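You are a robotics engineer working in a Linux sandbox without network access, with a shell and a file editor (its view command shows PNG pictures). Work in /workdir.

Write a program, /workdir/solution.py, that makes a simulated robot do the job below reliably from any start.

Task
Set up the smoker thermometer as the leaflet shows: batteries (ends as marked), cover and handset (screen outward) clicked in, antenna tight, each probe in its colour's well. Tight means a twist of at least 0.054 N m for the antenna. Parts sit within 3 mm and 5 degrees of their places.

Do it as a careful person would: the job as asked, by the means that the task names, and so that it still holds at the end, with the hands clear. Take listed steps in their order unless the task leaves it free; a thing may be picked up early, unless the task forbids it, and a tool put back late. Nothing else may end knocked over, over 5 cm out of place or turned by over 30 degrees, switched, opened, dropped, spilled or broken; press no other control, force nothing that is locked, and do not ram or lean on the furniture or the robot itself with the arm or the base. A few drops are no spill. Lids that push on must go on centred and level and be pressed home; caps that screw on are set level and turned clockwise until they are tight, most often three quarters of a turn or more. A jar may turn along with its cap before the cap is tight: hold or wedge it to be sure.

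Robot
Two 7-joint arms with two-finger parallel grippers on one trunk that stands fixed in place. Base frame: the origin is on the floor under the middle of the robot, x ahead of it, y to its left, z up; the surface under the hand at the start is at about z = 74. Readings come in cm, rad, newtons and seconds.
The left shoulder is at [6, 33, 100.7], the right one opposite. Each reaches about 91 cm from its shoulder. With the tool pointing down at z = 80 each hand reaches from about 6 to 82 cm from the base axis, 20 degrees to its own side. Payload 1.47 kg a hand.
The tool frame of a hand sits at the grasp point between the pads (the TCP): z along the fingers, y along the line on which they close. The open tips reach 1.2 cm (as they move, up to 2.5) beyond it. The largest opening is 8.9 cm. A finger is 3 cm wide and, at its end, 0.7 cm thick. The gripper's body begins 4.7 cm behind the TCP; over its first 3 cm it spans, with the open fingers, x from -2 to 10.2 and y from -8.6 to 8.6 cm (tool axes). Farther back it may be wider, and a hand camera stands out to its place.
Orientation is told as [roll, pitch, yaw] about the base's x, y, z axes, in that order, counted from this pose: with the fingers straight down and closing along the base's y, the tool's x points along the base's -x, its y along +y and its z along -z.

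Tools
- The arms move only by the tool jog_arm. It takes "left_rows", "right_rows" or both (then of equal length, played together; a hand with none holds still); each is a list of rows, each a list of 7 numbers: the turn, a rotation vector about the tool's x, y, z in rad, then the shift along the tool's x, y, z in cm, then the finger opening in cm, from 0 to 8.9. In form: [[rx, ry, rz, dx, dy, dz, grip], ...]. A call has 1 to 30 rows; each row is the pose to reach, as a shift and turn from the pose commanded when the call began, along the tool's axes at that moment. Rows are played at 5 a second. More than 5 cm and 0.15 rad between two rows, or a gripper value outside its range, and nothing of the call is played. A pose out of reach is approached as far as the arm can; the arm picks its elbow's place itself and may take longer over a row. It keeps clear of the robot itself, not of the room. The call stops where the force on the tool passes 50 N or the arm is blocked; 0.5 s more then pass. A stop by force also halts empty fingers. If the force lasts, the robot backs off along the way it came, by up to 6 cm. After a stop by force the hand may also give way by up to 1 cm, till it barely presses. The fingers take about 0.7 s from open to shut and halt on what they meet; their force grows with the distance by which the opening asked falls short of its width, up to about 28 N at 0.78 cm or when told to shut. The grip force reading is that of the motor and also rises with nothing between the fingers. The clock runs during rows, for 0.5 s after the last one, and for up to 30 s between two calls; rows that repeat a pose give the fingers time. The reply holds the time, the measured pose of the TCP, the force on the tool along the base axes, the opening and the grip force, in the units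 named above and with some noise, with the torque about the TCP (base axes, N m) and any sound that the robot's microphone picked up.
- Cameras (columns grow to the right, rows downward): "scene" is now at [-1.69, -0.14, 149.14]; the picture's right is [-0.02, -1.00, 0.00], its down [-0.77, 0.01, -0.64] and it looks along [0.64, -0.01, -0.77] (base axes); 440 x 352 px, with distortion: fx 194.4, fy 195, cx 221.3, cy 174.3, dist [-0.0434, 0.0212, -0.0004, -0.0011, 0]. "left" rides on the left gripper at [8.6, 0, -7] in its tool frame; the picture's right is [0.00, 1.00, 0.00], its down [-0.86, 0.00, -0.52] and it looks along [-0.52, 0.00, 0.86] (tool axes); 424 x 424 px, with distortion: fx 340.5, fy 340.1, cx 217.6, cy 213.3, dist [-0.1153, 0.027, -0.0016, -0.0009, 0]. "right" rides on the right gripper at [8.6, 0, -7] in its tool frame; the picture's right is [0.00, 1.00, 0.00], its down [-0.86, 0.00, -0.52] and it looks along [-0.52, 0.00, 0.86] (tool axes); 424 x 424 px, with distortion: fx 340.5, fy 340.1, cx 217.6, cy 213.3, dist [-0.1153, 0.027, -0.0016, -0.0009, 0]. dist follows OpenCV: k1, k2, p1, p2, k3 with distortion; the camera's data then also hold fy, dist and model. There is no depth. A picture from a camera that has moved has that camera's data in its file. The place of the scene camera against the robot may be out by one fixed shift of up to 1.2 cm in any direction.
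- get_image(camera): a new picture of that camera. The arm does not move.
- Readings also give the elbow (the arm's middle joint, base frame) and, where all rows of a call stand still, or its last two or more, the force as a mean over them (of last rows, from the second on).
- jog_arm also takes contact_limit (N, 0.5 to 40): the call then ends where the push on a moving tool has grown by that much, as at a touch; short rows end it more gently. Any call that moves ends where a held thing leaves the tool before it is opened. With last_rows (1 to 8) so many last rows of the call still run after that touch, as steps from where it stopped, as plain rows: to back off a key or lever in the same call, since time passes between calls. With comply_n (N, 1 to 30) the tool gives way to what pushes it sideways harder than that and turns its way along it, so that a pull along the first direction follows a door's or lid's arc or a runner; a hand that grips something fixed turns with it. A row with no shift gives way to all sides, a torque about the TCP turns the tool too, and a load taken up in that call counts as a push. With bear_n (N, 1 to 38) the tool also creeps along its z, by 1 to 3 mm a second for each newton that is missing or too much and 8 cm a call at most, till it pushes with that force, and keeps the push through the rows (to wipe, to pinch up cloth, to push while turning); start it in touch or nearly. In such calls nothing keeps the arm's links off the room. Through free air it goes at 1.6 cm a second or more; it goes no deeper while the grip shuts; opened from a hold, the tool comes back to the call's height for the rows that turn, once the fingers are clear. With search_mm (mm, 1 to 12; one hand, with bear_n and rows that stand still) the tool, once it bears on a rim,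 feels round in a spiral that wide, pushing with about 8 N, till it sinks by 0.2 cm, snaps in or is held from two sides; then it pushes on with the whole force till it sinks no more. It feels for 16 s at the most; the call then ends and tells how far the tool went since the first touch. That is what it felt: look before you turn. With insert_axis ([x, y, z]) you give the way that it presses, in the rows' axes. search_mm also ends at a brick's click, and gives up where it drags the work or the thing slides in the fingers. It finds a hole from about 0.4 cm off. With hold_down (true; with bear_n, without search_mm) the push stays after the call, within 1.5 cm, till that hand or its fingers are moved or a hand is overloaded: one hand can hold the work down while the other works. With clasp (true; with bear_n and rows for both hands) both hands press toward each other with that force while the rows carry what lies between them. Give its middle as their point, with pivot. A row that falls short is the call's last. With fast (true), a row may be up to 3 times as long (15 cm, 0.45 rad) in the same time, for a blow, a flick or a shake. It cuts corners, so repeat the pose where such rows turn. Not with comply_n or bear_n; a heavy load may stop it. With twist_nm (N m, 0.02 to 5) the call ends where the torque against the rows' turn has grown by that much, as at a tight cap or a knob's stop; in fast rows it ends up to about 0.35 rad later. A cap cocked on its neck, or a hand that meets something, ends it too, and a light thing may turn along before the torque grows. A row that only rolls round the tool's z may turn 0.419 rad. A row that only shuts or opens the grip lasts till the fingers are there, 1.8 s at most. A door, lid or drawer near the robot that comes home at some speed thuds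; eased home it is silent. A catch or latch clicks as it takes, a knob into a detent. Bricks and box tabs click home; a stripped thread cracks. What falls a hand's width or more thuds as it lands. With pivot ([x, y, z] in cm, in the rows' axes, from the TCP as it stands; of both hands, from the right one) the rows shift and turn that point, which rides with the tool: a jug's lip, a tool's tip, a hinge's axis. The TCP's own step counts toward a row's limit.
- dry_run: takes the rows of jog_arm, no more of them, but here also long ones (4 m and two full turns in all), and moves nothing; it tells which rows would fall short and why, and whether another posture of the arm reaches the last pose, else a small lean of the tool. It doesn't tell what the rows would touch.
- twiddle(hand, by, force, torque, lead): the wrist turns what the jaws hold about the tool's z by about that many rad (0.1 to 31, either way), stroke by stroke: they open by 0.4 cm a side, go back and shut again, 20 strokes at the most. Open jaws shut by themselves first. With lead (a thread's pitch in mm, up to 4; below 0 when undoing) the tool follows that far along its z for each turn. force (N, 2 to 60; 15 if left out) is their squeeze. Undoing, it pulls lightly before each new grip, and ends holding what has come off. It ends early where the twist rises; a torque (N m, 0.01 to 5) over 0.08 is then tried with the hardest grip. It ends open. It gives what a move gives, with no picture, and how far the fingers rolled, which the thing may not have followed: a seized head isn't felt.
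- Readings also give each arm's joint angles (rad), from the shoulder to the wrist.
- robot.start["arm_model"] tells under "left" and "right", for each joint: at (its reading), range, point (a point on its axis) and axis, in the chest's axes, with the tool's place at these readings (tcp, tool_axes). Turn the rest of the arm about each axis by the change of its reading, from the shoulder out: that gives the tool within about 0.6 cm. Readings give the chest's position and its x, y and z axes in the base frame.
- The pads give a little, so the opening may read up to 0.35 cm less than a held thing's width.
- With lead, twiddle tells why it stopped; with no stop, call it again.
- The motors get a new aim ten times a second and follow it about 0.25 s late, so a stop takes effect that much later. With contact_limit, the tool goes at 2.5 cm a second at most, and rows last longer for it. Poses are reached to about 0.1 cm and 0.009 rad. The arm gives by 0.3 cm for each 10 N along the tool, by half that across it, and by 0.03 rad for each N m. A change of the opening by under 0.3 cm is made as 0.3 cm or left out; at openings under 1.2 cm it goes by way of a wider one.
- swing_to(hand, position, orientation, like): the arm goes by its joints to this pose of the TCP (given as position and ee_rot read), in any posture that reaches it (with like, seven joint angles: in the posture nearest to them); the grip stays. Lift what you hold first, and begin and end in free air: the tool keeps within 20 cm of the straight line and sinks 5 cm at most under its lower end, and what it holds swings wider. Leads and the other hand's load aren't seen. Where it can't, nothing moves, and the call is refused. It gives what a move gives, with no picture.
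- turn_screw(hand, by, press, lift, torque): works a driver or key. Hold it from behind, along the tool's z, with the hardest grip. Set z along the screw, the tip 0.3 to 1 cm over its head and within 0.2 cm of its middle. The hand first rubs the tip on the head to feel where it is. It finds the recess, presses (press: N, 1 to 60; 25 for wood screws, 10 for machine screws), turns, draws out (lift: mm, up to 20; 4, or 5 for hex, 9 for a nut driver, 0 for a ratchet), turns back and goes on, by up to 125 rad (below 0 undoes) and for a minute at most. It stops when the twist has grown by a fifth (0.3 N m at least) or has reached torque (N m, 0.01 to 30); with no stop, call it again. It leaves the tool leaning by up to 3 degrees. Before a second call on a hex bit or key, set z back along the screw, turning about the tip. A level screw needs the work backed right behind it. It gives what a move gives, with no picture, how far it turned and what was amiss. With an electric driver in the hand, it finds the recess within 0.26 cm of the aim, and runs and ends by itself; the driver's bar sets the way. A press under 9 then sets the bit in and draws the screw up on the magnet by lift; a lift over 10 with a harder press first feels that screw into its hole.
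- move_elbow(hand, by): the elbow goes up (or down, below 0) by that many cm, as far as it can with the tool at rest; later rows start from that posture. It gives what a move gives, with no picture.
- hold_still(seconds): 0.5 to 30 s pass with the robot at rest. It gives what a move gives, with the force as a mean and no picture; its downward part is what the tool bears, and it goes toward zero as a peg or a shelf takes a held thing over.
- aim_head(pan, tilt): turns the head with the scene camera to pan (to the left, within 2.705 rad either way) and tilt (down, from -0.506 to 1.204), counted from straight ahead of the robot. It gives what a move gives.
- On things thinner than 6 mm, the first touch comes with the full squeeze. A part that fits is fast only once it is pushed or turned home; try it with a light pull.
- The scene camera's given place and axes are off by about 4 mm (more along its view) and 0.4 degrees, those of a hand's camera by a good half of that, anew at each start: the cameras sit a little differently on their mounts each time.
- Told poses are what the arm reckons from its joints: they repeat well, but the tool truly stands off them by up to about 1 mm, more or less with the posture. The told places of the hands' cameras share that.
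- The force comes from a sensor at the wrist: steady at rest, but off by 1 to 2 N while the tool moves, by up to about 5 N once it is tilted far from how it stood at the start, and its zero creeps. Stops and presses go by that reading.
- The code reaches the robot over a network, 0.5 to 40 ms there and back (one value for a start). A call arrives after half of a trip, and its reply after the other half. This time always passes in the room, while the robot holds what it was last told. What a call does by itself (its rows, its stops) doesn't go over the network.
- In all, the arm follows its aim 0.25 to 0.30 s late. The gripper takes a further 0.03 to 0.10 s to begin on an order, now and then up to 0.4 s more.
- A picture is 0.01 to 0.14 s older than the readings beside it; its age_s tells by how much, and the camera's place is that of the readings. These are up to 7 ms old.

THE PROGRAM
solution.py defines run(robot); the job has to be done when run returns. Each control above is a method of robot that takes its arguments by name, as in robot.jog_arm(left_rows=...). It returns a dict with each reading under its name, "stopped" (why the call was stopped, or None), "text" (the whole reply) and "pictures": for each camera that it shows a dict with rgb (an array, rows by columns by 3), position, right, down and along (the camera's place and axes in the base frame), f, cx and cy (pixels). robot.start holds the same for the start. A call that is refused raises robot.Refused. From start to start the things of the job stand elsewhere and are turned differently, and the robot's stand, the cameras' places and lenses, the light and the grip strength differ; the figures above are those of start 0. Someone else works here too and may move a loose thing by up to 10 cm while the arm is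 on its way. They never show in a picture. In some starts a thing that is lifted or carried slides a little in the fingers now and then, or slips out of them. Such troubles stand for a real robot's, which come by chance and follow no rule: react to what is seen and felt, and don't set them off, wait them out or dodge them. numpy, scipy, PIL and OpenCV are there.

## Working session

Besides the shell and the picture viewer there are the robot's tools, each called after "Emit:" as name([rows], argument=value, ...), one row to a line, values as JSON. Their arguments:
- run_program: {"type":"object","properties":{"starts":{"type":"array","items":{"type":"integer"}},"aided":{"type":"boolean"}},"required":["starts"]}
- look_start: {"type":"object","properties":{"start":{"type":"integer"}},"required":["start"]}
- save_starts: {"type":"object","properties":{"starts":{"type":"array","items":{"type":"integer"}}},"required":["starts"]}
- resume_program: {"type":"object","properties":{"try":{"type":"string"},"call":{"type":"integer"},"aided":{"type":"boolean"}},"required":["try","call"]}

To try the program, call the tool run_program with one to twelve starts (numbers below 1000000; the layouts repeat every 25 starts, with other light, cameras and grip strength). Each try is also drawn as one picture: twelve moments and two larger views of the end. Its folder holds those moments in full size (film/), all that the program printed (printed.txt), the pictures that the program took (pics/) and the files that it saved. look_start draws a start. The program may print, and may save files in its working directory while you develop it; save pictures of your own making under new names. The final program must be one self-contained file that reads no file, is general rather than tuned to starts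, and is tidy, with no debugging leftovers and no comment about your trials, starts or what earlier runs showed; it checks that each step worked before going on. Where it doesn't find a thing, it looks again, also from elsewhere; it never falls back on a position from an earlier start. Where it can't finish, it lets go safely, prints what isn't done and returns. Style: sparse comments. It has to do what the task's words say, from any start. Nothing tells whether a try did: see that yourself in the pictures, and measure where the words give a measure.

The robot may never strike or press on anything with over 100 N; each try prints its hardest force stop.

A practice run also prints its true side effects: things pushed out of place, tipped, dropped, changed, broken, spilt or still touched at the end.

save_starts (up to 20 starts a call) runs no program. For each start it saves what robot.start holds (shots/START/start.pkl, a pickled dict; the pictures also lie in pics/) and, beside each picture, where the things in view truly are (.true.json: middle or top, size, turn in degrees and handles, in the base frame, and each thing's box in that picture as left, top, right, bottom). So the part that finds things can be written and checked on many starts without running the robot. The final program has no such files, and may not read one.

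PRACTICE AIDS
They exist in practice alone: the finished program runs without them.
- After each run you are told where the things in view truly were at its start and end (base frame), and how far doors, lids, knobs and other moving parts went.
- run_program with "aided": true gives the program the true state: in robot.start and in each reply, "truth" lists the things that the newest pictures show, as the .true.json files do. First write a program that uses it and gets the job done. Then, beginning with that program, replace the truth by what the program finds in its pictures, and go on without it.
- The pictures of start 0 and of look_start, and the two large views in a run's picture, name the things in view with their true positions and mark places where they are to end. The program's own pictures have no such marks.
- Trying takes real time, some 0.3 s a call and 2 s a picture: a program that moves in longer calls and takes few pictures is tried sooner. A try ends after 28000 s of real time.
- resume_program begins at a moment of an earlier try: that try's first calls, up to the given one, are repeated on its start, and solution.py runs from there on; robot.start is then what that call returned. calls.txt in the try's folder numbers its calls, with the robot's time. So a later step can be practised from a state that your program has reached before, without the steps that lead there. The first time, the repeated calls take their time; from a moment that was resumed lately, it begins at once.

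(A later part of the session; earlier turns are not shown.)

View /workdir/runs/052_start413/film.png

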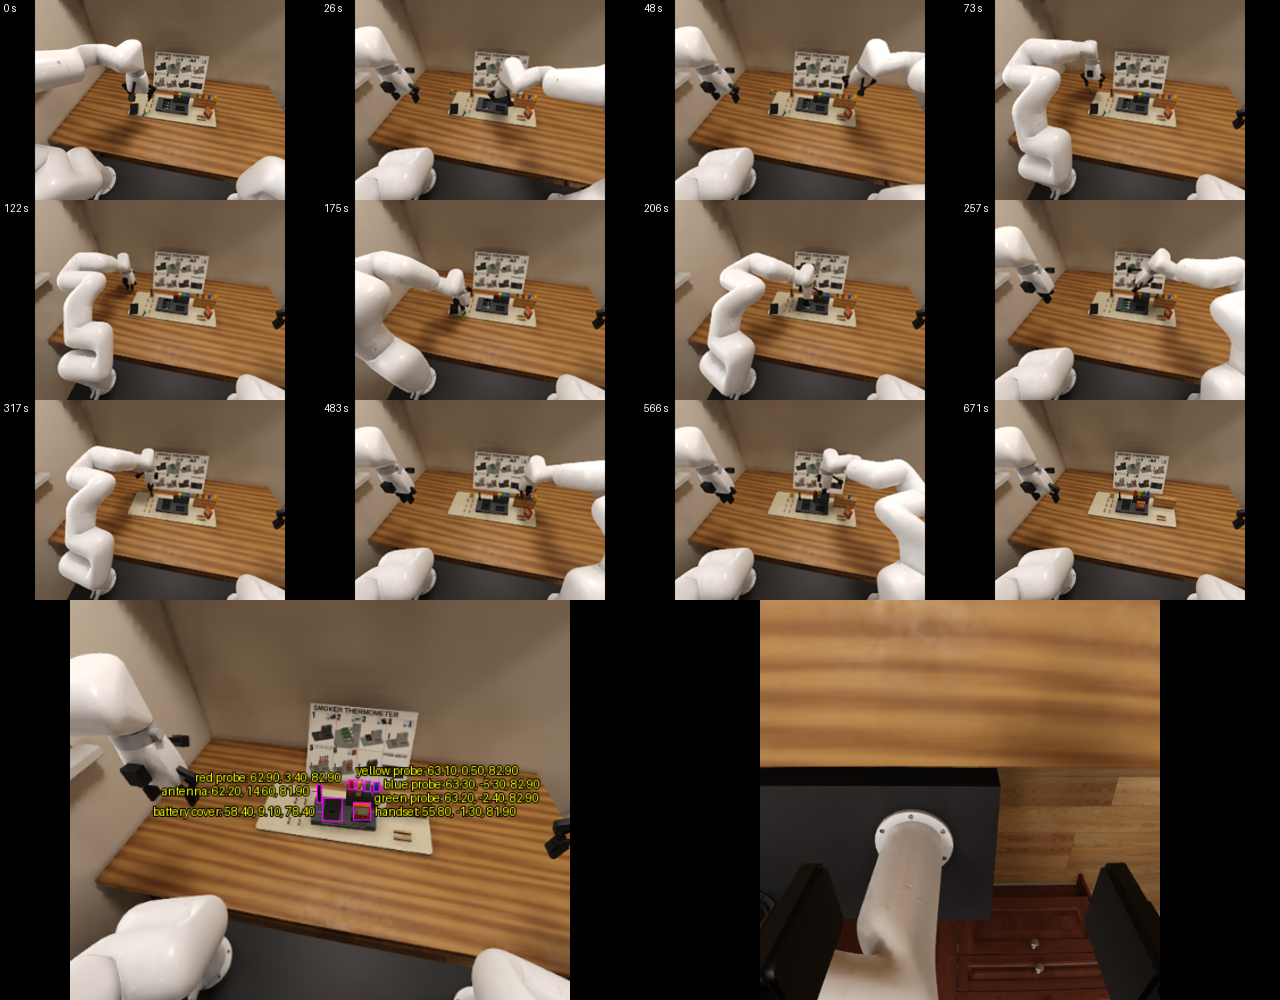

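```bash
cd /workdir; wc -l src/*.py; cat src/i_job.py
```

```text
   171 src/a_geometry.py
   120 src/b_models.py
   279 src/c_arm.py
   281 src/d_vision.py
   200 src/e_parts.py
   259 src/f_recognition.py
   272 src/g_world.py
   220 src/h_planning.py
   511 src/i_job.py
   100 src/z_dev.py
  2413 total


# ---------------------------------------------------------------- the job

HOPS = [[(0, 0), (1, 0), (-1, 0), (0, 1), (0, -1)],
        [(0, 0), (2, 0), (-2, 0), (1, 1), (-1, -1), (1, -1), (-1, 1)],
        [(0, 0), (3, 0), (-3, 0), (0, 2), (0, -2), (2, 1), (-2, -1), (2, -1), (-2, 1)]]
TIGHT_NM = 0.08


class Job(Planner):
    def present_grasp(self, arm):
        return Grasp(inv(arm.part.held), arm.gripped_width, arm.gripped_width, 0)

    def take(self, arm, part, grasp, tool):
        """Shuts the fingers on a part and checks that they have it."""
        miss = (inv(arm.pose) @ tool)[:3, 3]
        arm.set_grip(0.0)
        self.views = []
        if abs(arm.width - grasp.width + 0.05) > 0.3:
            if arm.width > grasp.width:
                part.keep_clearer()
            arm.set_grip(grasp.opening)
            arm.back_off()
            raise Trouble(f'the fingers missed the {part.name}')
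        if part.holder:
            part.holder.part = None
        arm.part, arm.gripped, arm.gripped_width = part, arm.width, grasp.width
        part.holder, part.held, part.faint = arm, shift(miss * [1, 0, 1]) @ inv(grasp.tool), False

    def let_go(self, arm, spare):
        part = arm.part
        part.place, part.views = part.levelled(arm.pose @ part.held), []
        part.holder = arm.part = None
        self.views = []
        arm.set_grip(min(arm.gripped_width + spare, OPEN))
        arm.back_off()

    def hover(self, arm, tool, opening=3.0):
        """Brings the hand to where its camera has a close view of what it is to grasp."""
        self.make_room(arm)
        for back, rise in ((6, 0), (4.5, 0), (3, 4), (3.5, 0), (0, 6), (4, 8)):
            T = arm.above(tool @ shift(-back * Z), rise, False)
            if gap(moved(T, gripper(opening)), self.obstacles(arm)) > 0.3 and arm.chain.posture(T) is not None:
                arm.set_grip(min(arm.grip, opening))
                arm.travel(T)
                return arm.set_grip(opening)
        raise Trouble('there is no room over the part')

    def confirm(self, part, view):
        """Checks in a close picture that a part still lies where it did, and refines its pose."""
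        blocks = self.screens(part)
        T, score = refine(part, part.place, [view], blocks, (12, 8, 4, 2), (0.4, 0.4, 0.08, 0.05, 0.05, 0.1))
        shifted = np.linalg.norm(apply(T, part.middle) - apply(part.place, part.middle))
        if score < 0.45 or shifted > 0.45 or angle_between(T, part.place) > 0.12:
            self.lose(part)
            self.views = []
            raise Trouble(f'the {part.name} is not where it was')
        views = part.views + [view]
        if len(views) > 1:
            T = refine(part, T, views, blocks, (4, 3, 2), (0.3, 0.3, 0.3, 0.1, 0.1, 0.1))[0]
        if len(views) > 1 and part.two_faced:
            T = best_flip(part, T, views, blocks, self.floors)[0]
        part.place = settled(part, T, view, blocks, self.floors)

    def close_in(self, arm, tool):
        """Moves in along the fingers, gently; tells whether it got there."""
        arm.line(tool @ shift(-3.5 * Z), step=1, rest=1)
        if arm.touch(arm.exactly(tool @ shift(-1.2 * Z)), 3.5, 0.4) or arm.touch(arm.exactly(tool), 3):
            arm.line(arm.aim @ shift(-0.08 * Z), rest=1)
        return distance(arm.pose, tool) < 0.4

    def nudge(self, part, plan, way, dragging):
        """Pushes or drags a hemmed-in part toward where it can be grasped."""
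        arm, before = plan.arm, apply(part.place, part.middle)
        self.hover(arm, plan.tool)
        view = arm.picture()
        if view.sees(apply(part.place, part.core), self.screens(part)).mean() > 0.8:
            self.confirm(part, view)
        arm.set_grip(0.0)
        if self.close_in(arm, shift(apply(part.place, part.middle) - before) @ plan.tool):
            start = arm.aim
            if dragging:
                arm.drag(way)
            else:
                arm.touch(shift(way) @ start, 5, 0.3)
            part.place = shift((arm.aim - start)[:3, 3] * [1, 1, 0] - NUDGE_GAP * unit(way)) @ part.place
            arm.step(0.6 * Z if dragging else -0.4 * unit(way))
        arm.back_off()
        self.views = []
        self.find(part)

    def lift(self, part, plan):
        arm, rise = plan.arm, self.clear_height(part)
        arm.set_grip(plan.grasp.opening)
        if not self.close_in(arm, plan.tool):
            arm.back_off()
            part.keep_clearer()
            raise Trouble(f'the fingers met something on the way to the {part.name}')
        self.take(arm, part, plan.grasp, plan.tool)
        part.source, part.margin = (part.place, rise), GRAZE
        if arm.touch(raised(arm.aim, rise), 14, 0.5):
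            self.let_go(arm, 0.6)
            raise Trouble(f'the {part.name} is caught')

    def pick(self, part):
        """Hovers over the part and takes it with the grasp that a close picture bears out."""
        seen = []
        for _ in range(8):
            plan = self.plan_pick(part, part.margin)
            if not plan.arm:
                nudge = self.plan_nudge(part)
                if nudge:
                    self.nudge(part, *nudge)
                elif part.margin == GRAZE:
                    seen += part.views
                    if len(seen) > 4 or not self.inspect(part, apply(part.place, part.middle), unlike=seen):
                        break
                part.margin = GRAZE
                continue
            try:
                self.hover(plan.arm, plan.tool, max(plan.grasp.opening, 3.0))
                self.confirm(part, plan.arm.picture())
                close = self.plan_pick(part, part.margin, plan)
                if close.cost < plan.cost + 4:
                    return self.lift(part, close)
            finally:
                if not part.holder:
                    part.failed.append(plan.tool)
        raise Trouble(f'no way to grasp the {part.name}')

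    def lay_down(self, arm):
        """Lays the held part down in the open, or else where it came from."""
        part, grasp = arm.part, self.present_grasp(arm)
        part.awkward.append((arm, grasp.tool))
        plan, rise = self.plan_rest(arm, grasp), 3
        if not plan.arm:
            place, rise = part.source
            plan = self.best_tool(arm, grasp, place @ np.array(part.turns) @ grasp.tool, rise * Z, self.solids())
        if not plan.arm:
            raise Trouble(f'no place to lay the {part.name} down')
        arm.travel(raised(plan.tool, rise + 1))
        arm.lower(rise + 1.4)
        self.let_go(arm, 1.2)

    def examine(self, arm):
        """Shows the held part to the other hand's camera, to learn how it lies in the fingers."""
        part, other = arm.part, self.other(arm)
        arm.travel(self.plan_show(arm))
        views, blocks = [arm.picture()], moved(arm.pose, np.vstack([gripper(OPEN)[:3], fingers(arm.width)]))
        self.sharing = True
        for _ in range(2):
            T = arm.pose @ part.held
            marks = apply(T, corners(grown(part.shape, 0.15))).reshape(-1, 3)
            for _ in range(2):
                views.append(self.look(apply(T, part.middle), 23, marks, views[1:], [other], part.facing(T)))
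            found = slid_pose(part, T, arm.pose, views, blocks)
            part.held = inv(arm.pose) @ found
            if part.facing(T) is None or part.facing(T) @ part.facing(found) > 0:
                break
        self.sharing = False

    def hand_over(self, giver):
        """Passes the part to the other hand; tells whether there was a way to."""
        part, taker = giver.part, self.other(giver)
        for _ in range(3):
            plan = self.plan_handover(giver, self.present_grasp(giver))
            if plan is None:
                return False
            grasp, shown = plan
            giver.travel(shown)
            own = giver.picture()
            self.sharing = True
            taker.set_grip(grasp.opening)
            taker.travel(giver.aim @ part.held @ grasp.tool @ shift(-7 * Z))
            view, blocks = taker.picture(), moved(giver.pose, fingers(giver.width))
            meant = giver.pose @ part.held
            T, score = refine(part, meant, [own, view], blocks, (12, 8, 4, 2), (0.3, 0.3, 0.3, 0.05, 0.05, 0.05))
            part.held = inv(giver.pose) @ T
            if score > 0.45 and angle_between(T, meant) < 0.3 and self.fit_together(self.present_grasp(giver), grasp):
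                break
            self.sharing = False
        else:
            return False
        tool = T @ grasp.tool
        if not self.close_in(taker, tool):
            taker.back_off(7)
            raise Trouble(f'the hands could not meet at the {part.name}')
        self.take(taker, part, grasp, tool)
        giver.set_grip(min(giver.gripped_width + 1.4, OPEN))
        giver.back_off(8)
        self.sharing = False
        return True

    def height(self, part):
        """How far a held part is above its seat."""
        return (part.holder.pose @ part.held)[2, 3] - (self.dock @ part.seat)[2, 3]

    def line_up(self, arm):
        """Holds the part over its place, going by the camera; gives the tool's pose for the place."""
        part = arm.part
        plan = self.plan_seat(arm, part, self.present_grasp(arm))
        for attempt in range(5):
            if not plan.arm:
                return None
            arm.travel(raised(plan.tool, part.rim - part.entry + 2.2))
            view, meant = arm.picture(), plan.tool
            self.refit_dock(view, moved(view.tool @ part.held, grown(part.shape, 0.5)))
            if part.large and attempt < 3:
                held = held_pose(part, view, self.solids())
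                if held is None or distance(held, part.held) > 0.2 or angle_between(held, part.held) > 0.04:
                    self.examine(arm)
                    meant = arm.aim
                else:
                    part.held = held
            plan = self.plan_seat(arm, part, self.present_grasp(arm))
            if plan.arm and distance(plan.tool, meant) < 0.7 and angle_between(plan.tool, meant) < 0.06:
                break
        return plan.tool

    def try_spot(self, arm, tool):
        """Lowers the part from just over the rim till it meets something."""
        part = arm.part
        over = raised(tool, part.rim - part.entry + 0.5)
        arm.line(raised(over, max(arm.aim[2, 3] - over[2, 3], 0)), step=0.6)
        if not arm.touch(over, 3.5, 0.4):
            arm.line(arm.exactly(over), rest=1)
            arm.lower(part.rim - part.entry + 0.9)
        if part.snug and part.entry + 0.2 < self.height(part) < part.rim + 0.3:
            arm.feel_round()
        for _ in range(3):
            before = self.height(part)
            if not part.entry + 0.25 < before < part.rim - 0.12:
                break
            arm.press(5, before - part.entry)
            if before - self.height(part) < 1:
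                break

    def push_home(self, arm):
        """Presses on a part that has gone in; tells False if it turns out to stand on the rim."""
        part = arm.part
        if part.large:
            part.clicked = arm.press(28, self.height(part) + 0.3)
            if not part.clicked and self.height(part) > -0.15:
                return arm.touch(raised(arm.aim, 1), 2.5)
        elif isinstance(part, Antenna):
            arm.press(5, 0.5)
        elif isinstance(part, Probe) and self.height(part) > 0.3:
            arm.press(6, self.height(part))
        return True

    def draw_out(self, arm, idle):
        """Lifts the part over the rim again; tells False, and goes back, if it has caught hold."""
        part, low = arm.part, pose(arm.aim[:3, :3], arm.pose[:3, 3])
        arm.step((part.rim + 0.5 - min(self.height(part), part.rim)) * Z, step=0.4, rest=2)
        free = arm.read('force')[2] > idle - 2.2
        if not free:
            arm.line(low, step=0.3)
        return free

    def insert(self, arm):
        """Puts the part into its place, trying round about where it meets the rim."""
        part = arm.part
        inside = (part.entry + min(part.rim, 3)) / 2
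        for attempt, hops in enumerate(HOPS):
            if attempt:
                arm.step(3 * Z, step=1)
                self.examine(arm)
            tool, left, sag = self.line_up(arm), hops[:3] if part.snug else hops[:], 0.0
            if tool is None:
                return False
            along, idle = unit(np.cross(tool[:3, 1], Z)), arm.read('force')[2]
            while left:
                a, b = 1.2 * part.play * np.array(left.pop(0))
                self.try_spot(arm, shift(a * along + b * np.cross(Z, along) + sag * Z) @ tool)
                if self.height(part) < inside:
                    if self.push_home(arm):
                        return True
                    break
                if not sag and 0.12 < self.height(part) - part.rim < 1.5:
                    left, sag = [hops[0]] + left, self.height(part) - part.rim
                    part.held = inv(arm.pose) @ raised(arm.pose @ part.held, -sag)
                if not self.draw_out(arm, idle):
                    return True
        raise Trouble(f'the {part.name} would not go in')

    def bring(self, part):
        """Gets a part from wherever it lies into its place, still held."""
        for _ in range(5):
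            if not part.holder:
                if part.place is None or not part.views:
                    self.find(part)
                self.pick(part)
            if isinstance(part, Handset):
                self.examine(part.holder)
            if self.insert(part.holder):
                return part.holder
            if not (part.large and self.hand_over(part.holder)):
                self.lay_down(part.holder)
        raise Trouble(f'found no way to get the {part.name} to its place')

    def poke(self, part, force):
        """Presses a part home with the shut fingers."""
        seat = self.dock @ part.seat
        top = np.r_[seat[:2, 3], apply(seat, corners(part.shape))[..., 2].max()]
        plan = self.plan_poke(part, top + part.entry * Z)
        if not plan.arm:
            raise Trouble(f'no way to press on the {part.name}')
        arm = plan.arm
        if distance(arm.aim, plan.tool) > 6 or angle_between(arm.aim, plan.tool) > 0.4:
            arm.travel(raised(plan.tool, 3))
        arm.set_grip(0.0)
        arm.line(arm.exactly(raised(plan.tool, 1.2)), step=1, rest=1)
        arm.lower(1.6 + part.entry)
        proud = arm.pose[2, 3] - plan.tool[2, 3] + part.entry
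        clicked = proud < part.entry + 0.4 and arm.press(force, proud + 0.3)
        proud = arm.pose[2, 3] - plan.tool[2, 3] + part.entry
        arm.step(4 * Z, step=1)
        if abs(proud) > (0.45 if clicked else 0.1):
            raise Trouble(f'the {part.name} did not click in')

    def twist(self, arm):
        reply = self.call('hold_still', seconds=0.8)
        return np.array(reply[f'{arm.side}_torque']) @ arm.aim[:3, 2]

    def screw(self, part):
        """Turns the antenna down on its stud till it is tight."""
        part.place = raised(self.dock @ part.seat, part.entry)
        around, axial = self.solids(part), [g for g in part.grasps if g.tool[2, 2] < -0.999]
        plans = [self.best_tool(arm, g._replace(opening=2.2), part.place @ np.array(part.turns) @ g.tool, 3 * Z, around)
                 for arm in self.arms for g in axial]
        plan = cheapest(p._replace(cost=p.cost + p.grasp.cost) for p in plans if p.arm)
        if not plan.arm:
            raise Trouble('no way to turn the antenna')
        arm, before = plan.arm, self.dock
        self.hover(arm, plan.tool)
        view = arm.picture()
        self.refit_dock(view)
        tool, part.place = self.dock @ inv(before) @ plan.tool, self.dock @ inv(before) @ part.place
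        self.confirm(part, view)
        if not self.close_in(arm, tool):
            arm.back_off()
            raise Trouble('the antenna does not stand on its stud')
        arm.line(arm.exactly(tool), rest=1)
        tight = False
        for _ in range(3):
            reply = self.call('twiddle', hand=arm.side, by=31, force=15, torque=0.07, lead=1.1)
            arm.aim, arm.grip = arm.pose, arm.width
            tight = arm.width > 1 and reply['stopped'] and self.tighten(arm)
            if tight or arm.width < 1:
                break
        arm.set_grip(2.6)
        arm.back_off(5.5)
        if not tight:
            raise Trouble('the antenna did not get tight')

    def tighten(self, arm):
        """Turns on with the hardest grip; tells whether the twist got to what is needed."""
        room = arm.chain.high[6] - arm.joints[6] * np.sign(arm.chain.axes[6] @ arm.chain.tool[:3, 2])
        if room < 1.6:
            arm.line(arm.aim @ turn((room - 1.6) * Z))
        idle, twists = self.twist(arm), []
        arm.set_grip(0.0)
        while len(twists) < 10 and sum(twists[-2:]) < 2 * TIGHT_NM and abs(arm.width - 1.25) < 0.35:
            arm.line(arm.aim @ turn(0.1 * Z))
            twists.append(abs(self.twist(arm) - idle))
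        arm.set_grip(2.2)
        return max(twists, default=0) >= TIGHT_NM or (len(twists) > 4 and np.mean(twists[-4:]) > 0.062)

    def near_seat(self, part):
        if part.place is None or part.holder:
            return False
        seat = self.dock @ part.seat
        offset = apply(part.place, part.middle) - apply(seat, part.middle)
        skew = min(angle_between(part.place, seat @ t) for t in part.turns)
        return np.hypot(*offset[:2]) < 0.45 and abs(offset[2] - part.entry / 2) < part.entry / 2 + 0.35 and skew < 0.2

    def seated(self, part):
        """Whether a part is seen in its place, and the right way round."""
        views = []
        for _ in range(2):
            seat = self.dock @ part.seat
            marks = apply(seat, corners(grown(part.shape, 0.15))).reshape(-1, 3)
            views = self.views_of(apply(seat, part.middle), 27, marks[marks[:, 2] > marks[:, 2].max() - 1.4], 2, views,
                                  part.facing(seat))
            for view in views:
                self.refit_dock(view)
            seat, blocks = self.dock @ part.seat, self.solids(part)
            T, score = refine(part, seat, views, blocks, (5, 3, 2), (0.2, 0.2, 0.2, 0.03, 0.03, 0.03))
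            if score > part.proof and np.linalg.norm(apply(T, part.middle) - apply(seat, part.middle)) < 0.35:
                return not isinstance(part, Handset) or np.argmin(
                    [mismatch(part, seat @ flip, views, blocks) for flip in part.flips]) == 0
        return False

    def install(self, part):
        if not part.holder and not part.views:
            self.find(part)
        if part.tone == 'dark' and not self.bare_views:
            self.bare_views = self.dock_views(2)
        part.clicked = False
        if not self.near_seat(part):
            arm = self.bring(part)
            part.clicked &= self.height(part) < 0.4
            self.let_go(arm, 0.5 if isinstance(part, Battery) else 1.0)
        if isinstance(part, Antenna):
            self.screw(part)
        elif not isinstance(part, Probe) and not part.clicked:
            self.poke(part, 28 if part.large else 20)
        part.place, part.done, self.views, self.bare_views = self.dock @ part.seat, True, [], []
        self.bay_open &= not isinstance(part, Cover)

    def free_hand(self, arm):
        if arm.part and arm.width < 0.3:
            self.lose(arm.part)
            arm.set_grip(3.0)
        elif arm.part:
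            arm.gripped = arm.width
            self.lay_down(arm)

    def recover(self, part):
        """Frees the hands and forgets what is no longer sure."""
        self.sharing, self.views = False, []
        if part:
            part.views = []
            for arm in self.arms:
                self.free_hand(arm)
            self.check_dock()

    def insist(self, step, part=None):
        """Does a step, and does it anew after a mishap."""
        trouble = None
        for _ in range(8):
            try:
                if trouble:
                    self.recover(part)
                return step(part) if part else step()
            except Lost:
                raise
            except MISHAPS as error:
                print(f'{error}; trying again')
                trouble = error
        raise trouble

    def list_parts(self):
        views = [v for v in self.views if np.linalg.norm(v.pose[:3, 3] - self.dock[:3, 3]) < 45]
        batteries = [Battery('battery', frame(-Z, plus_side(views, self.dock, x) * Y, (x, BAY_Y, BAY_FLOOR + 0.7)),
                             (-3, 25, 0)) for x in SLOTS]
        cover = Cover('cover', shift([0, BAY_Y, DECK + 0.1]), (-3, 25, 0))
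        antenna = Antenna('antenna', shift(STUD), (8.5, 17.5, 6))
        antenna.stands = [shift([8.5, 17.5, 0])]
        probes = [Probe(colour) for colour in WELLS]
        handset = Handset('handset', shift(POCKET + 3.9 * Z), (-4, -23, 0))
        self.parts = [*batteries, cover, antenna, *probes, handset]
        for part in [*probes, handset, antenna, cover, *batteries]:
            try:
                self.find(part)
            except Lost as error:
                print(f'{error}; looking again when its turn comes')

    def complete(self, parts):
        """Installs the parts and looks them over; whatever is amiss is done again."""
        for _ in range(3):
            while not all(part.done for part in parts):
                left = [part for part in parts if not part.done]
                self.insist(self.install, min(left, key=self.effort) if isinstance(left[0], Battery) else left[0])
            amiss = [part for part in parts if not self.insist(self.seated, part)]
            if not amiss:
                return
            for part in amiss:
                print(f'the {part.name} is not in its place')
                part.done, part.views = False, []
        raise Trouble('a part does not stay in its place')

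    def effort(self, part):
        return np.inf if part.place is None else self.plan_pick(part, part.margin).cost

    def work(self):
        self.insist(self.survey)
        self.list_parts()
        self.complete(self.parts[:len(SLOTS)])
        self.complete(self.parts[len(SLOTS):])

    def set_down(self, arm):
        """Lets go of a held part on whatever lies right below it."""
        if arm.part:
            arm.lower(arm.aim[2, 3] - TABLE_Z)
            self.let_go(arm, 1.2)

    def withdraw(self, arm):
        self.sharing = True
        if distance(arm.aim, arm.home) > 1:
            arm.travel(arm.home)

    def finish(self):
        """Leaves both hands empty and clear of the work."""
        for step, arm in product((self.free_hand, self.set_down, self.withdraw, self.withdraw), self.arms):
            try:
                step(arm)
            except Trouble as error:
                print(error)


def run(robot):
    job = Job(robot)
    try:
        job.work()
    except MISHAPS as error:
        left = [part.name for part in job.parts if not part.done] or ['the last check' if job.parts else 'everything']
        print(f'Stopped: {error}. Not done: {", ".join(left)}.')
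    finally:
        job.finish()
```

```bash
cd /workdir; cat src/g_world.py src/h_planning.py
```

```text
# ---------------------------------------------------------------- the room

class World:
    """The robot, what it knows of the room, and how it looks for things."""

    def __init__(self, robot):
        self.robot, self.last = robot, robot.start
        self.arms = [Arm(self, 'left'), Arm(self, 'right')]
        self.dock = self.board = None
        self.leaflet = boxes()
        self.parts, self.views, self.bare_views = [], [], []
        self.clicks, self.bay_open, self.sharing = 0, True, False

    def call(self, name, **arguments):
        try:
            self.last = getattr(self.robot, name)(**arguments)
        except self.robot.Refused as error:
            raise Refusal(str(error)) from error
        heard = ' '.join(line for line in self.last['text'].splitlines() if line.startswith('heard'))
        self.clicks += 'snap' in heard or 'click' in heard
        return self.last

    def other(self, arm):
        return self.arms[arm is self.arms[0]]

    @property
    def floors(self):
        return moved(self.board, FLOORS)

    @property
    def ground(self):
        return np.vstack([self.floors, moved(self.dock, np.vstack([DOCK_BASE, DOCK_TOP[:1]]))])

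    def loose(self, *without):
        known = [p for p in self.parts if p.place is not None and not p.holder and p not in without]
        return np.vstack([boxes()] + [moved(p.place, p.shape) for p in known])

    def fixed(self):
        return np.vstack([moved(self.dock, np.vstack([DOCK_BASE, DOCK_TOP])), moved(self.board, FIXTURES),
                          self.leaflet])

    def solids(self, *without):
        return np.vstack([self.fixed(), self.loose(*without)])

    def screens(self, part):
        """What may hide a part from a camera."""
        return np.vstack([self.solids(part), moved(shift(-0.3 * Z), self.floors[:1])])

    def obstacles(self, arm):
        if self.dock is None:
            return UNEXPLORED
        other = self.other(arm)
        unseen = [moved(self.board @ shift(p.lead), boxes((-3, 3, -8, 8, -12, 2.5)))
                  for p in self.parts if p.pose is None]
        return np.vstack([self.solids(), self.floors, moved(self.board, WALLS), other.solids(other.aim), *unseen])

    def make_room(self, arm):
        other = self.other(arm)
        if not self.sharing and distance(other.aim, other.home) > 1:
            self.sharing = True
            try:
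                other.travel(other.home)
            finally:
                self.sharing = False

    def viewpoints(self, arm, point, way, marks, unlike, facing):
        """Tool poses from which the point is seen from about that far, each with a cost."""
        blocks = boxes() if self.dock is None else self.solids()
        blocks = np.vstack([blocks] + [a.solids(a.aim) for a in self.arms if a.part])
        for yaw, pitch, farther in product(range(0, 360, 30), (-15, 0, 15, 30), (0, 6, 13)):
            R = pointing_down(yaw * DEG, pitch * DEG)
            sight = R @ arm.camera[:3, :3] @ unit(np.array([0, -0.08, 1]))
            eye = point - (way + farther) * sight
            T = pose(R, eye - R @ arm.camera[:3, 3])
            if T[2, 3] > TABLE_Z + 16.5 and arm.chain.slack(T) > 1.5:
                apart = np.arccos([min(1, sight @ unit(point - v.pose[:3, 3])) for v in unlike])
                alike = np.interp(apart, (0, 0.25, 0.72), (1.5, 0.47, 0)).sum()
                covered = hidden(marks, eye, blocks).mean() if len(marks) else 0
                covered += 0 if facing is None else max(0, 0.7 + sight @ facing)
                effort = distance(T, arm.aim) / 40 + angle_between(T, arm.aim) / 5
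                yield 8 * alike + 6 * covered + farther / 8 + np.arccos(-sight[2]) + effort, arm, T

    def look(self, point, way, marks=(), unlike=(), arms=None, facing=None):
        """A picture of the point that shows the marks, from another side than the views in unlike."""
        point = np.asarray(point, float)
        arms = arms or [arm for arm in self.arms if not arm.part]
        options = [o for arm in arms for o in self.viewpoints(arm, point, way, marks, unlike, facing)]
        tries = 0
        for _, arm, T in sorted(options, key=lambda o: o[0]):
            self.make_room(arm)
            if gap(moved(T, gripper(OPEN)), self.obstacles(arm)) > 2.5 and arm.chain.posture(T) is not None:
                try:
                    arm.travel(T)
                except Trouble:
                    tries += 1
                    if tries < 12:
                        continue
                    break
                arm.set_grip(OPEN)
                self.views.append(arm.picture())
                return self.views[-1]
        raise Trouble('found no place to look from')

    def views_of(self, point, way, marks, count, unlike=(), facing=None):
        """Pictures of the marks from different sides, out of the recent ones where they will do."""
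        chosen, blocks = [], self.solids()
        for view in sorted(self.views, key=lambda v: np.linalg.norm(v.pose[:3, 3] - point)):
            sight = unit(point - view.pose[:3, 3])
            if (len(chosen) < count and np.linalg.norm(point - view.pose[:3, 3]) < way + 9
                    and view.sees(marks, blocks).mean() > 0.9 and (facing is None or sight @ facing < -0.5)
                    and all(sight @ unit(point - v.pose[:3, 3]) < 0.85 for v in [*chosen, *unlike])):
                chosen.append(view)
        while len(chosen) < count:
            chosen.append(self.look(point, way, marks, [*chosen, *unlike], facing=facing))
        return chosen

    def find_dock(self):
        spots = [(61, 0), (58, 18), (58, -18), (45, 0), (50, 35), (50, -35)]
        if self.dock is not None:
            spots.insert(0, self.dock[:2, 3])
        earlier = []
        for x, y in spots * 2:
            earlier.append(self.look((x, y, TABLE_Z + 2), 47, unlike=earlier[-len(spots):-len(spots) + 1]))
            dock = spot_dock(earlier[-1])
            if dock is not None:
                self.set_dock(dock)
                return
        raise Trouble('the dock is nowhere to be seen')

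    def set_dock(self, dock):
        for part in self.parts:
            if part.done:
                part.place = dock @ inv(self.dock) @ part.place
        self.dock = dock

    def refit_dock(self, view, *hiding):
        blocks = np.vstack([self.loose(), *hiding])
        dock, counts = fit([view], dock_body(self.bay_open), self.dock, (0.5, 0.5, 0.002, 0.001, 0.001, 0.03),
                           blocks, (14, 8, 4, 2, 2))
        if counts[0, 0] > 40 and agreement(counts) < 0.5:
            raise DockMoved('the dock is not where it was')
        self.set_dock(dock)

    def check_dock(self):
        try:
            self.refit_dock(self.dock_views(1)[0])
        except DockMoved:
            self.find_dock()
            self.refit_dock(self.dock_views(1)[0])

    def dock_views(self, count):
        marks = apply(self.dock, oblong(-5, 2, -10, 10, DECK + 0.2))
        return self.views_of(apply(self.dock, (0, 2, DECK)), 31, marks, count)

    def survey(self):
        """Finds the dock and the leaflet and tunes both cameras."""
        self.dock, self.board, self.views = None, shift([0, 0, TABLE_Z + BOARD_THICKNESS]), []
        self.find_dock()
        self.board = self.dock
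        # Till the leaflet is made out, the arms keep off all the room right behind the board.
        self.leaflet = moved(self.board @ shift([24, 0, -BOARD_THICKNESS]), LEAFLET)
        for arm in sorted(self.arms, key=lambda a: a is not self.views[-1].arm):
            views = [v for v in self.views[-1:] if v.arm is arm]
            middle = apply(self.dock, (0, 0, 3))
            marks = apply(self.dock, [(x, 4.5, 1.3) for x in SLOTS] + [well + 0.1 * Z for well in WELLS.values()])
            for _ in range(3):
                views.append(self.look(middle, 28, marks, views[-2:], [arm]))
            self.set_dock(calibrate(arm, views, self.dock))
            balance(arm, views, self.dock)
            self.board = self.dock
        wide = self.look(apply(self.board, (12, 0, 0)), 47, apply(self.board, [(15, y, 0) for y in (-15, 0, 15)]))
        leaflet = spot_leaflet([wide], self.board)
        if leaflet is None:
            leaflet = spot_leaflet(self.views, self.board)
        if leaflet is not None:
            self.leaflet = moved(leaflet, LEAFLET)

    def lookalikes(self, part, dock_too):
        """Boxes round the known things that may be taken for the part."""
        others = [p for p in self.parts if p.tone != part.tone and not isinstance(p, Handset)]
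        on_dock = [WELL_MARKS[colour] for colour in WELLS if part.tone in (colour, 'orange')]
        on_dock += [boxes()] + [DOCK_BASE, DOCK_TOP] * dock_too
        return np.vstack([self.loose(part, *others), self.leaflet, moved(self.dock, np.vstack(on_dock))])

    def inspect(self, part, spot, guesses=(), unlike=()):
        """Looks closely at a spot; tells whether the part is there."""
        marks = spot + ring(np.ptp(part.core, axis=0)[:2].max() / 2 + 1.2, 1.2 * Z, 8)
        try:
            part.views, part.faint = self.views_of(spot, 27, marks, 2, unlike), False
        except Trouble:
            return False
        part.place = recognise(part, part.views, spot, 4, guesses, self.screens(part), self.ground,
                               self.lookalikes(part, part.tone == 'dark'))
        return part.place is not None

    def inspect_dock(self, part):
        """Looks for a dark part on the dark dock, against earlier pictures; tells whether it is there."""
        if part.tone != 'dark' or not self.bare_views:
            return False
        part.views, part.faint, deck = [], True, apply(self.dock, DECK * Z)
        for before in self.bare_views:
            before.arm.travel(before.tool)
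            before.arm.set_grip(OPEN)
            before.arm.line(before.arm.exactly(before.tool), rest=1)
            part.views.append(before.arm.picture())
            part.views[-1].keep_to_changes(before, deck[2])
        T = part.place = recognise(part, part.views, deck, 12, [], self.solids(part), self.ground, self.leaflet)
        if T is not None and gap(moved(T, part.shape), moved(self.dock, DOCK_BASE)) > 1:
            return self.inspect(part, apply(T, part.middle), [T])
        return T is not None

    def leads(self, part, view, thorough):
        """The spots where a picture shows patches that may be the part."""
        sizes, eye = np.sort(np.ptp(part.core, axis=0)), view.pose[:3, 3]
        mask = view.mask(part.tone) & ~view.paint(self.lookalikes(part, part.tone == 'dark' or not thorough))
        raised_places = grown(moved(self.board, FIXTURES[:1]), 1), grown(moved(self.dock, DOCK_TOP[:1]), 1)
        spots = []
        for _, middle, pixels in blobs(mask, 20):
            ray = view.rays(middle)
            enter, leave = ray_hits(eye, ray, np.vstack(raised_places))
            on_board = view.at_height(middle, self.board[2, 3] + 0.8)[0]
            for spot in [on_board, *(eye + np.outer(enter[enter < leave], ray))]:
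                area = pixels * (np.linalg.norm(spot - eye) / view.focal[0]) ** 2 / (sizes[1] * sizes[2])
                if (0.1 if thorough else 0.25) < area < 2.6 and 24 < spot[0] < 92 and abs(spot[1]) < 66:
                    spots.append(spot)
        return sorted(spots, key=lambda s: np.hypot(*(s - apply(self.board, part.lead))[:2]))[:5]

    def scan(self, part, area, thorough, tried, unlike):
        """Looks over an area, and closely at what may be the part; if thorough, once more from other sides."""
        point = apply(self.board, (*area, 0))
        try:
            unlike.append(self.views_of(point, 40, point + ring(6, 3.5 * Z, 8), 1, unlike[-1:])[0])
        except Trouble:
            return False
        for spot in self.leads(part, unlike[-1], thorough):
            before = [views for other, views in tried if np.linalg.norm(spot - other) < 2.5]
            if len(before) <= thorough:
                if self.inspect(part, spot, unlike=sum(before, [])):
                    return True
                tried.append((spot, part.views))
        return False

    def lose(self, part):
        """Keeps of a part's place no more than a lead for the search."""
        part.lead = apply(inv(self.board) @ part.pose, part.middle)
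        if part.holder:
            part.holder.part = None
        part.place = part.holder = None

    def find(self, part):
        """Looks for a part where it should be, then where it may have fallen, then all over the table."""
        groups = []
        if part.place is not None:
            groups.append([part.place])
            self.lose(part)
        lead = apply(self.board, part.lead)
        groups += [group for group in ([self.board @ T for T in part.stands], [self.dock @ part.seat])
                   if any(np.hypot(*(T[:2, 3] - lead[:2])) < 4 for T in group)]
        for group in groups + [[T] for g in groups if len(g) > 1 for T in g]:
            if self.inspect(part, np.mean([apply(T, part.middle) for T in group], 0), group):
                return
        if self.inspect_dock(part):
            return
        here = tuple(part.lead[:2])
        areas = sorted(AREAS, key=lambda area: np.linalg.norm(area - part.lead[:2]))
        tried, earlier = [], {area: [] for area in [here] + areas}
        for thorough, some in ((False, [here] + areas[:2]), (True, [here]), (False, areas[2:]), (True, areas)):
            if any(self.scan(part, area, thorough, tried, earlier[area]) for area in some):
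                return
        raise Lost(f'the {part.name} is nowhere to be seen')


# ---------------------------------------------------------------- planning

Choice = namedtuple('Choice', 'cost arm grasp tool', defaults=(None, None, None))
NO_CHOICE = Choice(np.inf)
SHUT = Grasp(None, 0.0, 0.0, 0)
HANDOVER_COST, DETOUR_COST = 5, 14
NUDGE_GAP = 0.6


def cheapest(choices):
    return min(choices, key=lambda c: c.cost, default=NO_CHOICE)


class Planner(World):
    """Chooses arms, grasps and tool poses."""

    def best_tool(self, arm, grasp, tools, way, around, bound=np.inf, watched=None, margin=GRAZE, pushed=None):
        """The cheapest of the tool poses at which the fingers have room to open, shut and go that way.

        The hand's camera should see the watched points; what is to be pushed must not be met on the way in."""
        ranked = []
        for T in tools[tools[:, 2, 2] < -0.45]:
            slack = min(arm.chain.slack(T), arm.chain.slack(shift(way) @ T))
            if slack > 0.9:
                effort = angle_between(T, arm.aim) / 6 + distance(T, arm.aim) / 100
                ranked.append((lean(T) / 0.35 + 0.6 * max(0, 3.5 - slack) + effort, T))
        best, hand = Choice(bound), gripper(grasp.opening, grasp.width)
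        for cost, T in sorted(ranked, key=lambda r: r[0]):
            if cost > best.cost:
                break
            if gap(moved(T, hand), self.floors, 0.5) < 0.05 or gap(moved(T, hand), around, 0.5) < margin:
                continue
            if pushed is not None and any(gap(moved(T @ shift(-d * Z), hand), pushed, 0.5) < 0.1 for d in (0, 2)):
                continue
            passed = [shift(u * way) @ T for u in np.linspace(0, 1, 3 + int(np.linalg.norm(way[:2]) / 2))]
            passed += [P @ shift(-4 * Z) for P in (passed[0], passed[-1])]
            room = gap(np.vstack([moved(P, hand) for P in passed]), around, 2.5)
            cost += 0.5 / (max(room, 0) + 0.15) + 30 * max(-room, 0)
            if watched is not None:
                cost += 2 * hidden(watched, (shift(way) @ T @ arm.camera)[:3, 3], around).mean()
            if room > margin and cost < best.cost and self.can_take(arm, T):
                best = Choice(cost, arm, grasp, T)
        return best if best.arm else NO_CHOICE

    @staticmethod
    def can_take(arm, T):
        q = arm.chain.posture(T)
        return q is not None and abs(q[6]) < arm.chain.high[6] - 0.15

    def plan_seat(self, arm, part, grasp, bound=np.inf):
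        """The tool pose at which a part, held with this grasp, has gone into its place."""
        entered, rise = raised(self.dock @ part.seat, part.entry), max(part.rim - part.entry + 1.5, 4)
        tools, watched = entered @ np.array(part.turns) @ grasp.tool, apply(raised(entered, rise), [part.middle])
        return self.best_tool(arm, grasp._replace(opening=grasp.width + 0.5), tools, rise * Z, self.solids(part),
                              bound, watched)

    def takers(self, arm, part):
        """The grasps with which an arm can seat a part, the cheapest first."""
        seats = [(g, self.plan_seat(arm, part, g)) for g in part.grasps if g.opening > g.width + 1.5]
        return sorted((Choice(grasp.cost + seat.cost, arm, grasp) for grasp, seat in seats if seat.arm),
                      key=lambda c: c.cost)

    @staticmethod
    def fit_together(giving, taking):
        """Whether two hands can hold a part at once, and either can open."""
        between = inv(giving.tool) @ taking.tool
        return gap(gripper(round(min(giving.width + 1.4, OPEN), 1), giving.width),
                   moved(between, gripper(taking.opening, taking.width))) > 0.3

    def clear_height(self, part):
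        """How far a part has to be lifted to come free."""
        around = self.solids(part)
        for height in np.arange(3, 14, 0.5):
            if gap(moved(raised(part.place, height), part.shape), around) > 1.4:
                return height
        return 3

    def plan_pick(self, part, margin, near=None):
        """The best way to pick a part up, with an eye to how it gets to its place; near is an earlier choice."""
        around, rise = self.solids(part), self.clear_height(part) * Z
        best, takers = NO_CHOICE, {}
        for grasp in sorted(part.grasps, key=lambda g: g.cost):
            tools = part.place @ np.array(part.turns) @ grasp.tool
            if near:
                tools = tools[(abs(tools - near.tool) <= (0.25, 0.25, 0.25, 1.3)).all((1, 2))]
            for arm in [near.arm] if near else self.arms:
                pick = self.best_tool(arm, grasp, tools, rise, around, best.cost - grasp.cost - 0.2, margin=margin)
                if not pick.arm:
                    continue
                cost = grasp.cost + pick.cost + sum(2 for T in part.failed if np.allclose(T, pick.tool, atol=0.3))
                cost += sum(4 for a, T in part.awkward if a is arm and angle_between(T, grasp.tool) < 0.2)
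                onward = min(self.plan_seat(arm, part, grasp, best.cost - cost).cost, DETOUR_COST)
                if part.large and onward > HANDOVER_COST and cost + HANDOVER_COST < best.cost:
                    other = self.other(arm)
                    if other not in takers:
                        takers[other] = self.takers(other, part)
                    taker = next((c for c in takers[other] if self.fit_together(grasp, c.grasp)), NO_CHOICE)
                    onward = min(onward, HANDOVER_COST + taker.cost / 2)
                best = cheapest([best, pick._replace(cost=cost + onward)])
        return best

    def plan_handover(self, giver, grasp):
        """The other arm's grasp and the giver's pose for passing a part over, or None."""
        taker = self.other(giver)
        toward = unit(taker.chain.shoulder - giver.chain.shoulder)
        for choice in self.takers(taker, giver.part):
            if not self.fit_together(grasp, choice.grasp):
                continue
            a, b = grasp.tool[:3, 2], choice.grasp.tool[:3, 2]
            axes = frame(a - b, a + b + 1e-3 * grasp.tool[:3, 0], giver.part.middle)
            for tilt, x, z in product((0, 20, -20, 45, -45, 90, -90), (41, 36), (14, 20)):
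                T = frame(toward, rot(tilt * DEG * Y) @ -Z, (x, 0, TABLE_Z + z)) @ inv(axes)
                ends = ((giver, T @ grasp.tool), (taker, T @ choice.grasp.tool))
                if all(gap(moved(tool, gripper(OPEN)), np.vstack([self.solids(), self.floors])) > 3
                       and self.can_take(arm, tool) and self.can_take(arm, tool @ shift(-7 * Z)) for arm, tool in ends):
                    return choice.grasp, T @ grasp.tool
        return None

    def plan_show(self, arm):
        """A pose that holds a part out toward the other hand, with the pads level."""
        toward = unit(self.other(arm).chain.shoulder - arm.chain.shoulder)
        poses = [turn(yaw * DEG * Z) @ frame(sense * X, toward, (0, 0, 0)) for yaw in (0, 25, -25) for sense in (1, -1)]
        for T in poses:
            T = shift((42, 0, TABLE_Z + 20) - apply(T @ arm.part.held, arm.part.middle)) @ T
            if self.can_take(arm, T) and gap(arm.solids(T), self.solids()) > 3:
                return T
        raise Trouble(f'no way to show the {arm.part.name}')

    def plan_rest(self, arm, grasp):
        """The tool pose for laying the held part down in the open."""
        part, choices = arm.part, []
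        around, grasp = self.solids(), grasp._replace(opening=min(grasp.width + 1.2, OPEN))
        flips = part.flips if part.marks else part.flips[:1]
        for rank, (rest, flip) in enumerate(product(part.rests[:1] if part.round else part.rests, flips)):
            for (x, y), yaw in product(RESTING_PLACES, range(0, 360, 45)):
                T = pose(rot(yaw * DEG * Z) @ rest) @ flip
                T = shift(apply(self.board, (x, y, -BOARD_THICKNESS)) - apply(T, part.middle) * [1, 1, 0]
                          - apply(T, corners(part.shape))[..., 2].min() * Z) @ T
                cost = abs(y) / 16 + rank + angle_between(T, self.dock @ part.seat) / 3
                if cost < cheapest(choices).cost and gap(moved(T, part.shape), around) > 3.5:
                    choice = self.best_tool(arm, grasp, T @ np.array(part.turns) @ grasp.tool, 4 * Z, around,
                                            cheapest(choices).cost - cost)
                    choices.append(choice._replace(cost=choice.cost + cost))
        return cheapest(choices)

    def plan_poke(self, part, point):
        """The tool pose that has the shut fingertips on the point."""
        tools = []
        for yaw, pitch in product(range(0, 360, 90), (0, 15, -15)):
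            R = pointing_down(heading(self.dock) + yaw * DEG, pitch * DEG)
            tools.append(pose(R, point - R @ [-1.4 * np.sign(pitch), 0, tip_reach(0)]))
        return cheapest(self.best_tool(arm, SHUT, np.array(tools), 3 * Z, self.solids(part)) for arm in self.arms)

    @staticmethod
    def fingertips(point, along, lead):
        """Tool poses that have the shut fingertips down at the point, with the edge that is foremost along lead."""
        across, tips, tools = np.cross(Z, along), np.array(oblong(-1.5, 1.5, -0.7, 0.7, tip_reach(0))), []
        for yaw, pitch, roll in product(range(0, 360, 15), range(-45, 46, 15), range(-30, 31, 10)):
            R = rot(roll * DEG * along) @ rot(-pitch * DEG * across) @ pointing_down(
                np.arctan2(along[1], along[0]) + yaw * DEG)
            Q = tips @ R.T
            front = Q[Q @ lead > (Q @ lead).max() - 0.3]
            breadth = np.ptp(front @ across)
            if breadth > 1.2 if lead[2] else front[:, 2].mean() - Q[:, 2].min() < 0.8 or pitch > 0:
                tools += [pose(R, point + aside * across - np.r_[front.mean(0)[:2], Q[:, 2].min()])
                          for aside in (0, 0.5, -0.5) + (1, -1, 1.3, -1.3) * int(breadth > 2.5)]
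        return np.array(tools)

    def nudges(self, part):
        """Groups of a direction and the tool poses for it: pushes from behind, and last drags from on top."""
        own = [unit(a * [1, 1, 0]) for a in part.place[:3, [2] if part.round else [0, 1, 2]].T if abs(a[2]) < 0.3]
        others, reach = [], grown(gripper(0), 0.2)
        for axis in (*self.board[:3, :2].T, self.leaflet[1, 1]):
            others += [axis] * all(abs(axis @ b) < 0.9998 for b in own + others)
        for axes in (own, others):
            pushes = []
            for direction in axes + [-a for a in axes]:
                endwise = abs(direction @ part.place[:3, 2]) > 0.95
                P = apply(part.place, corners(part.shape if endwise else part.bulk)).reshape(-1, 3)
                rear = P[P @ direction < (P @ direction).min() + 1.5].mean(0)
                behind = rear + direction * (((P - rear) @ direction).min() - NUDGE_GAP)
                behind[2] = P[:, 2].min() + 0.3
                tools = self.fingertips(behind, direction, direction)
                spot = np.r_[rear[:2], min(rear[2], behind[2] + 0.4), 1]
                enter, leave = ray_hits((np.linalg.inv(tools) @ spot)[:, :3], direction @ tools[:, :3, :3], reach)
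                pushes.append((direction, tools[(enter < leave).any(1)]))
            yield False, pushes
        if own:
            top = np.r_[apply(part.place, part.middle)[:2], apply(part.place, part.core)[:, 2].max()]
            tools = np.vstack([self.fingertips(top + k * own[0], own[0], -Z) for k in (0, 0.6, -0.6)])
            axes = [unit(np.cross(own[0], Z))] if part.round else own + others
            yield True, [(sense * axis, tools) for axis in axes for sense in (1, -1)]

    def plan_nudge(self, part):
        """A move along the surface that takes a hemmed-in part to where it can be grasped, or else off the leaflet."""
        start, around = part.place, self.solids(part)
        offset = (apply(start, part.middle) - self.leaflet[0, 3]) * [1, 1, 0]
        farthest, second_best = np.linalg.norm(offset) + 0.5, None
        for dragging, open_ways in self.nudges(part):
            pushed = None if dragging else moved(start, part.shape)
            for length in (1.5, 3, 5, 8, 11, 15, 20):
                for direction, tools in open_ways[:]:
                    way = (3 if dragging and part.round else length + NUDGE_GAP) * direction
                    swept = [moved(shift(u * direction) @ start, part.bulk) for u in np.arange(length + 0.6)]
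                    plan = NO_CHOICE
                    if gap(np.vstack(swept), np.vstack([around, self.floors])) > -0.3:
                        plan = cheapest(self.best_tool(arm, SHUT, tools, way, around, pushed=pushed)
                                        for arm in self.arms)
                    if not plan.arm:
                        open_ways = [w for w in open_ways if w[0] is not direction]
                        continue
                    part.place = shift(length * direction) @ start
                    helps, part.place = self.plan_pick(part, max(part.margin, 0.1)).arm, start
                    if helps:
                        return plan, way, dragging
                    if not dragging and np.linalg.norm(offset + length * direction) > farthest:
                        farthest, second_best = np.linalg.norm(offset + length * direction), (plan, way, dragging)
        return second_best
```

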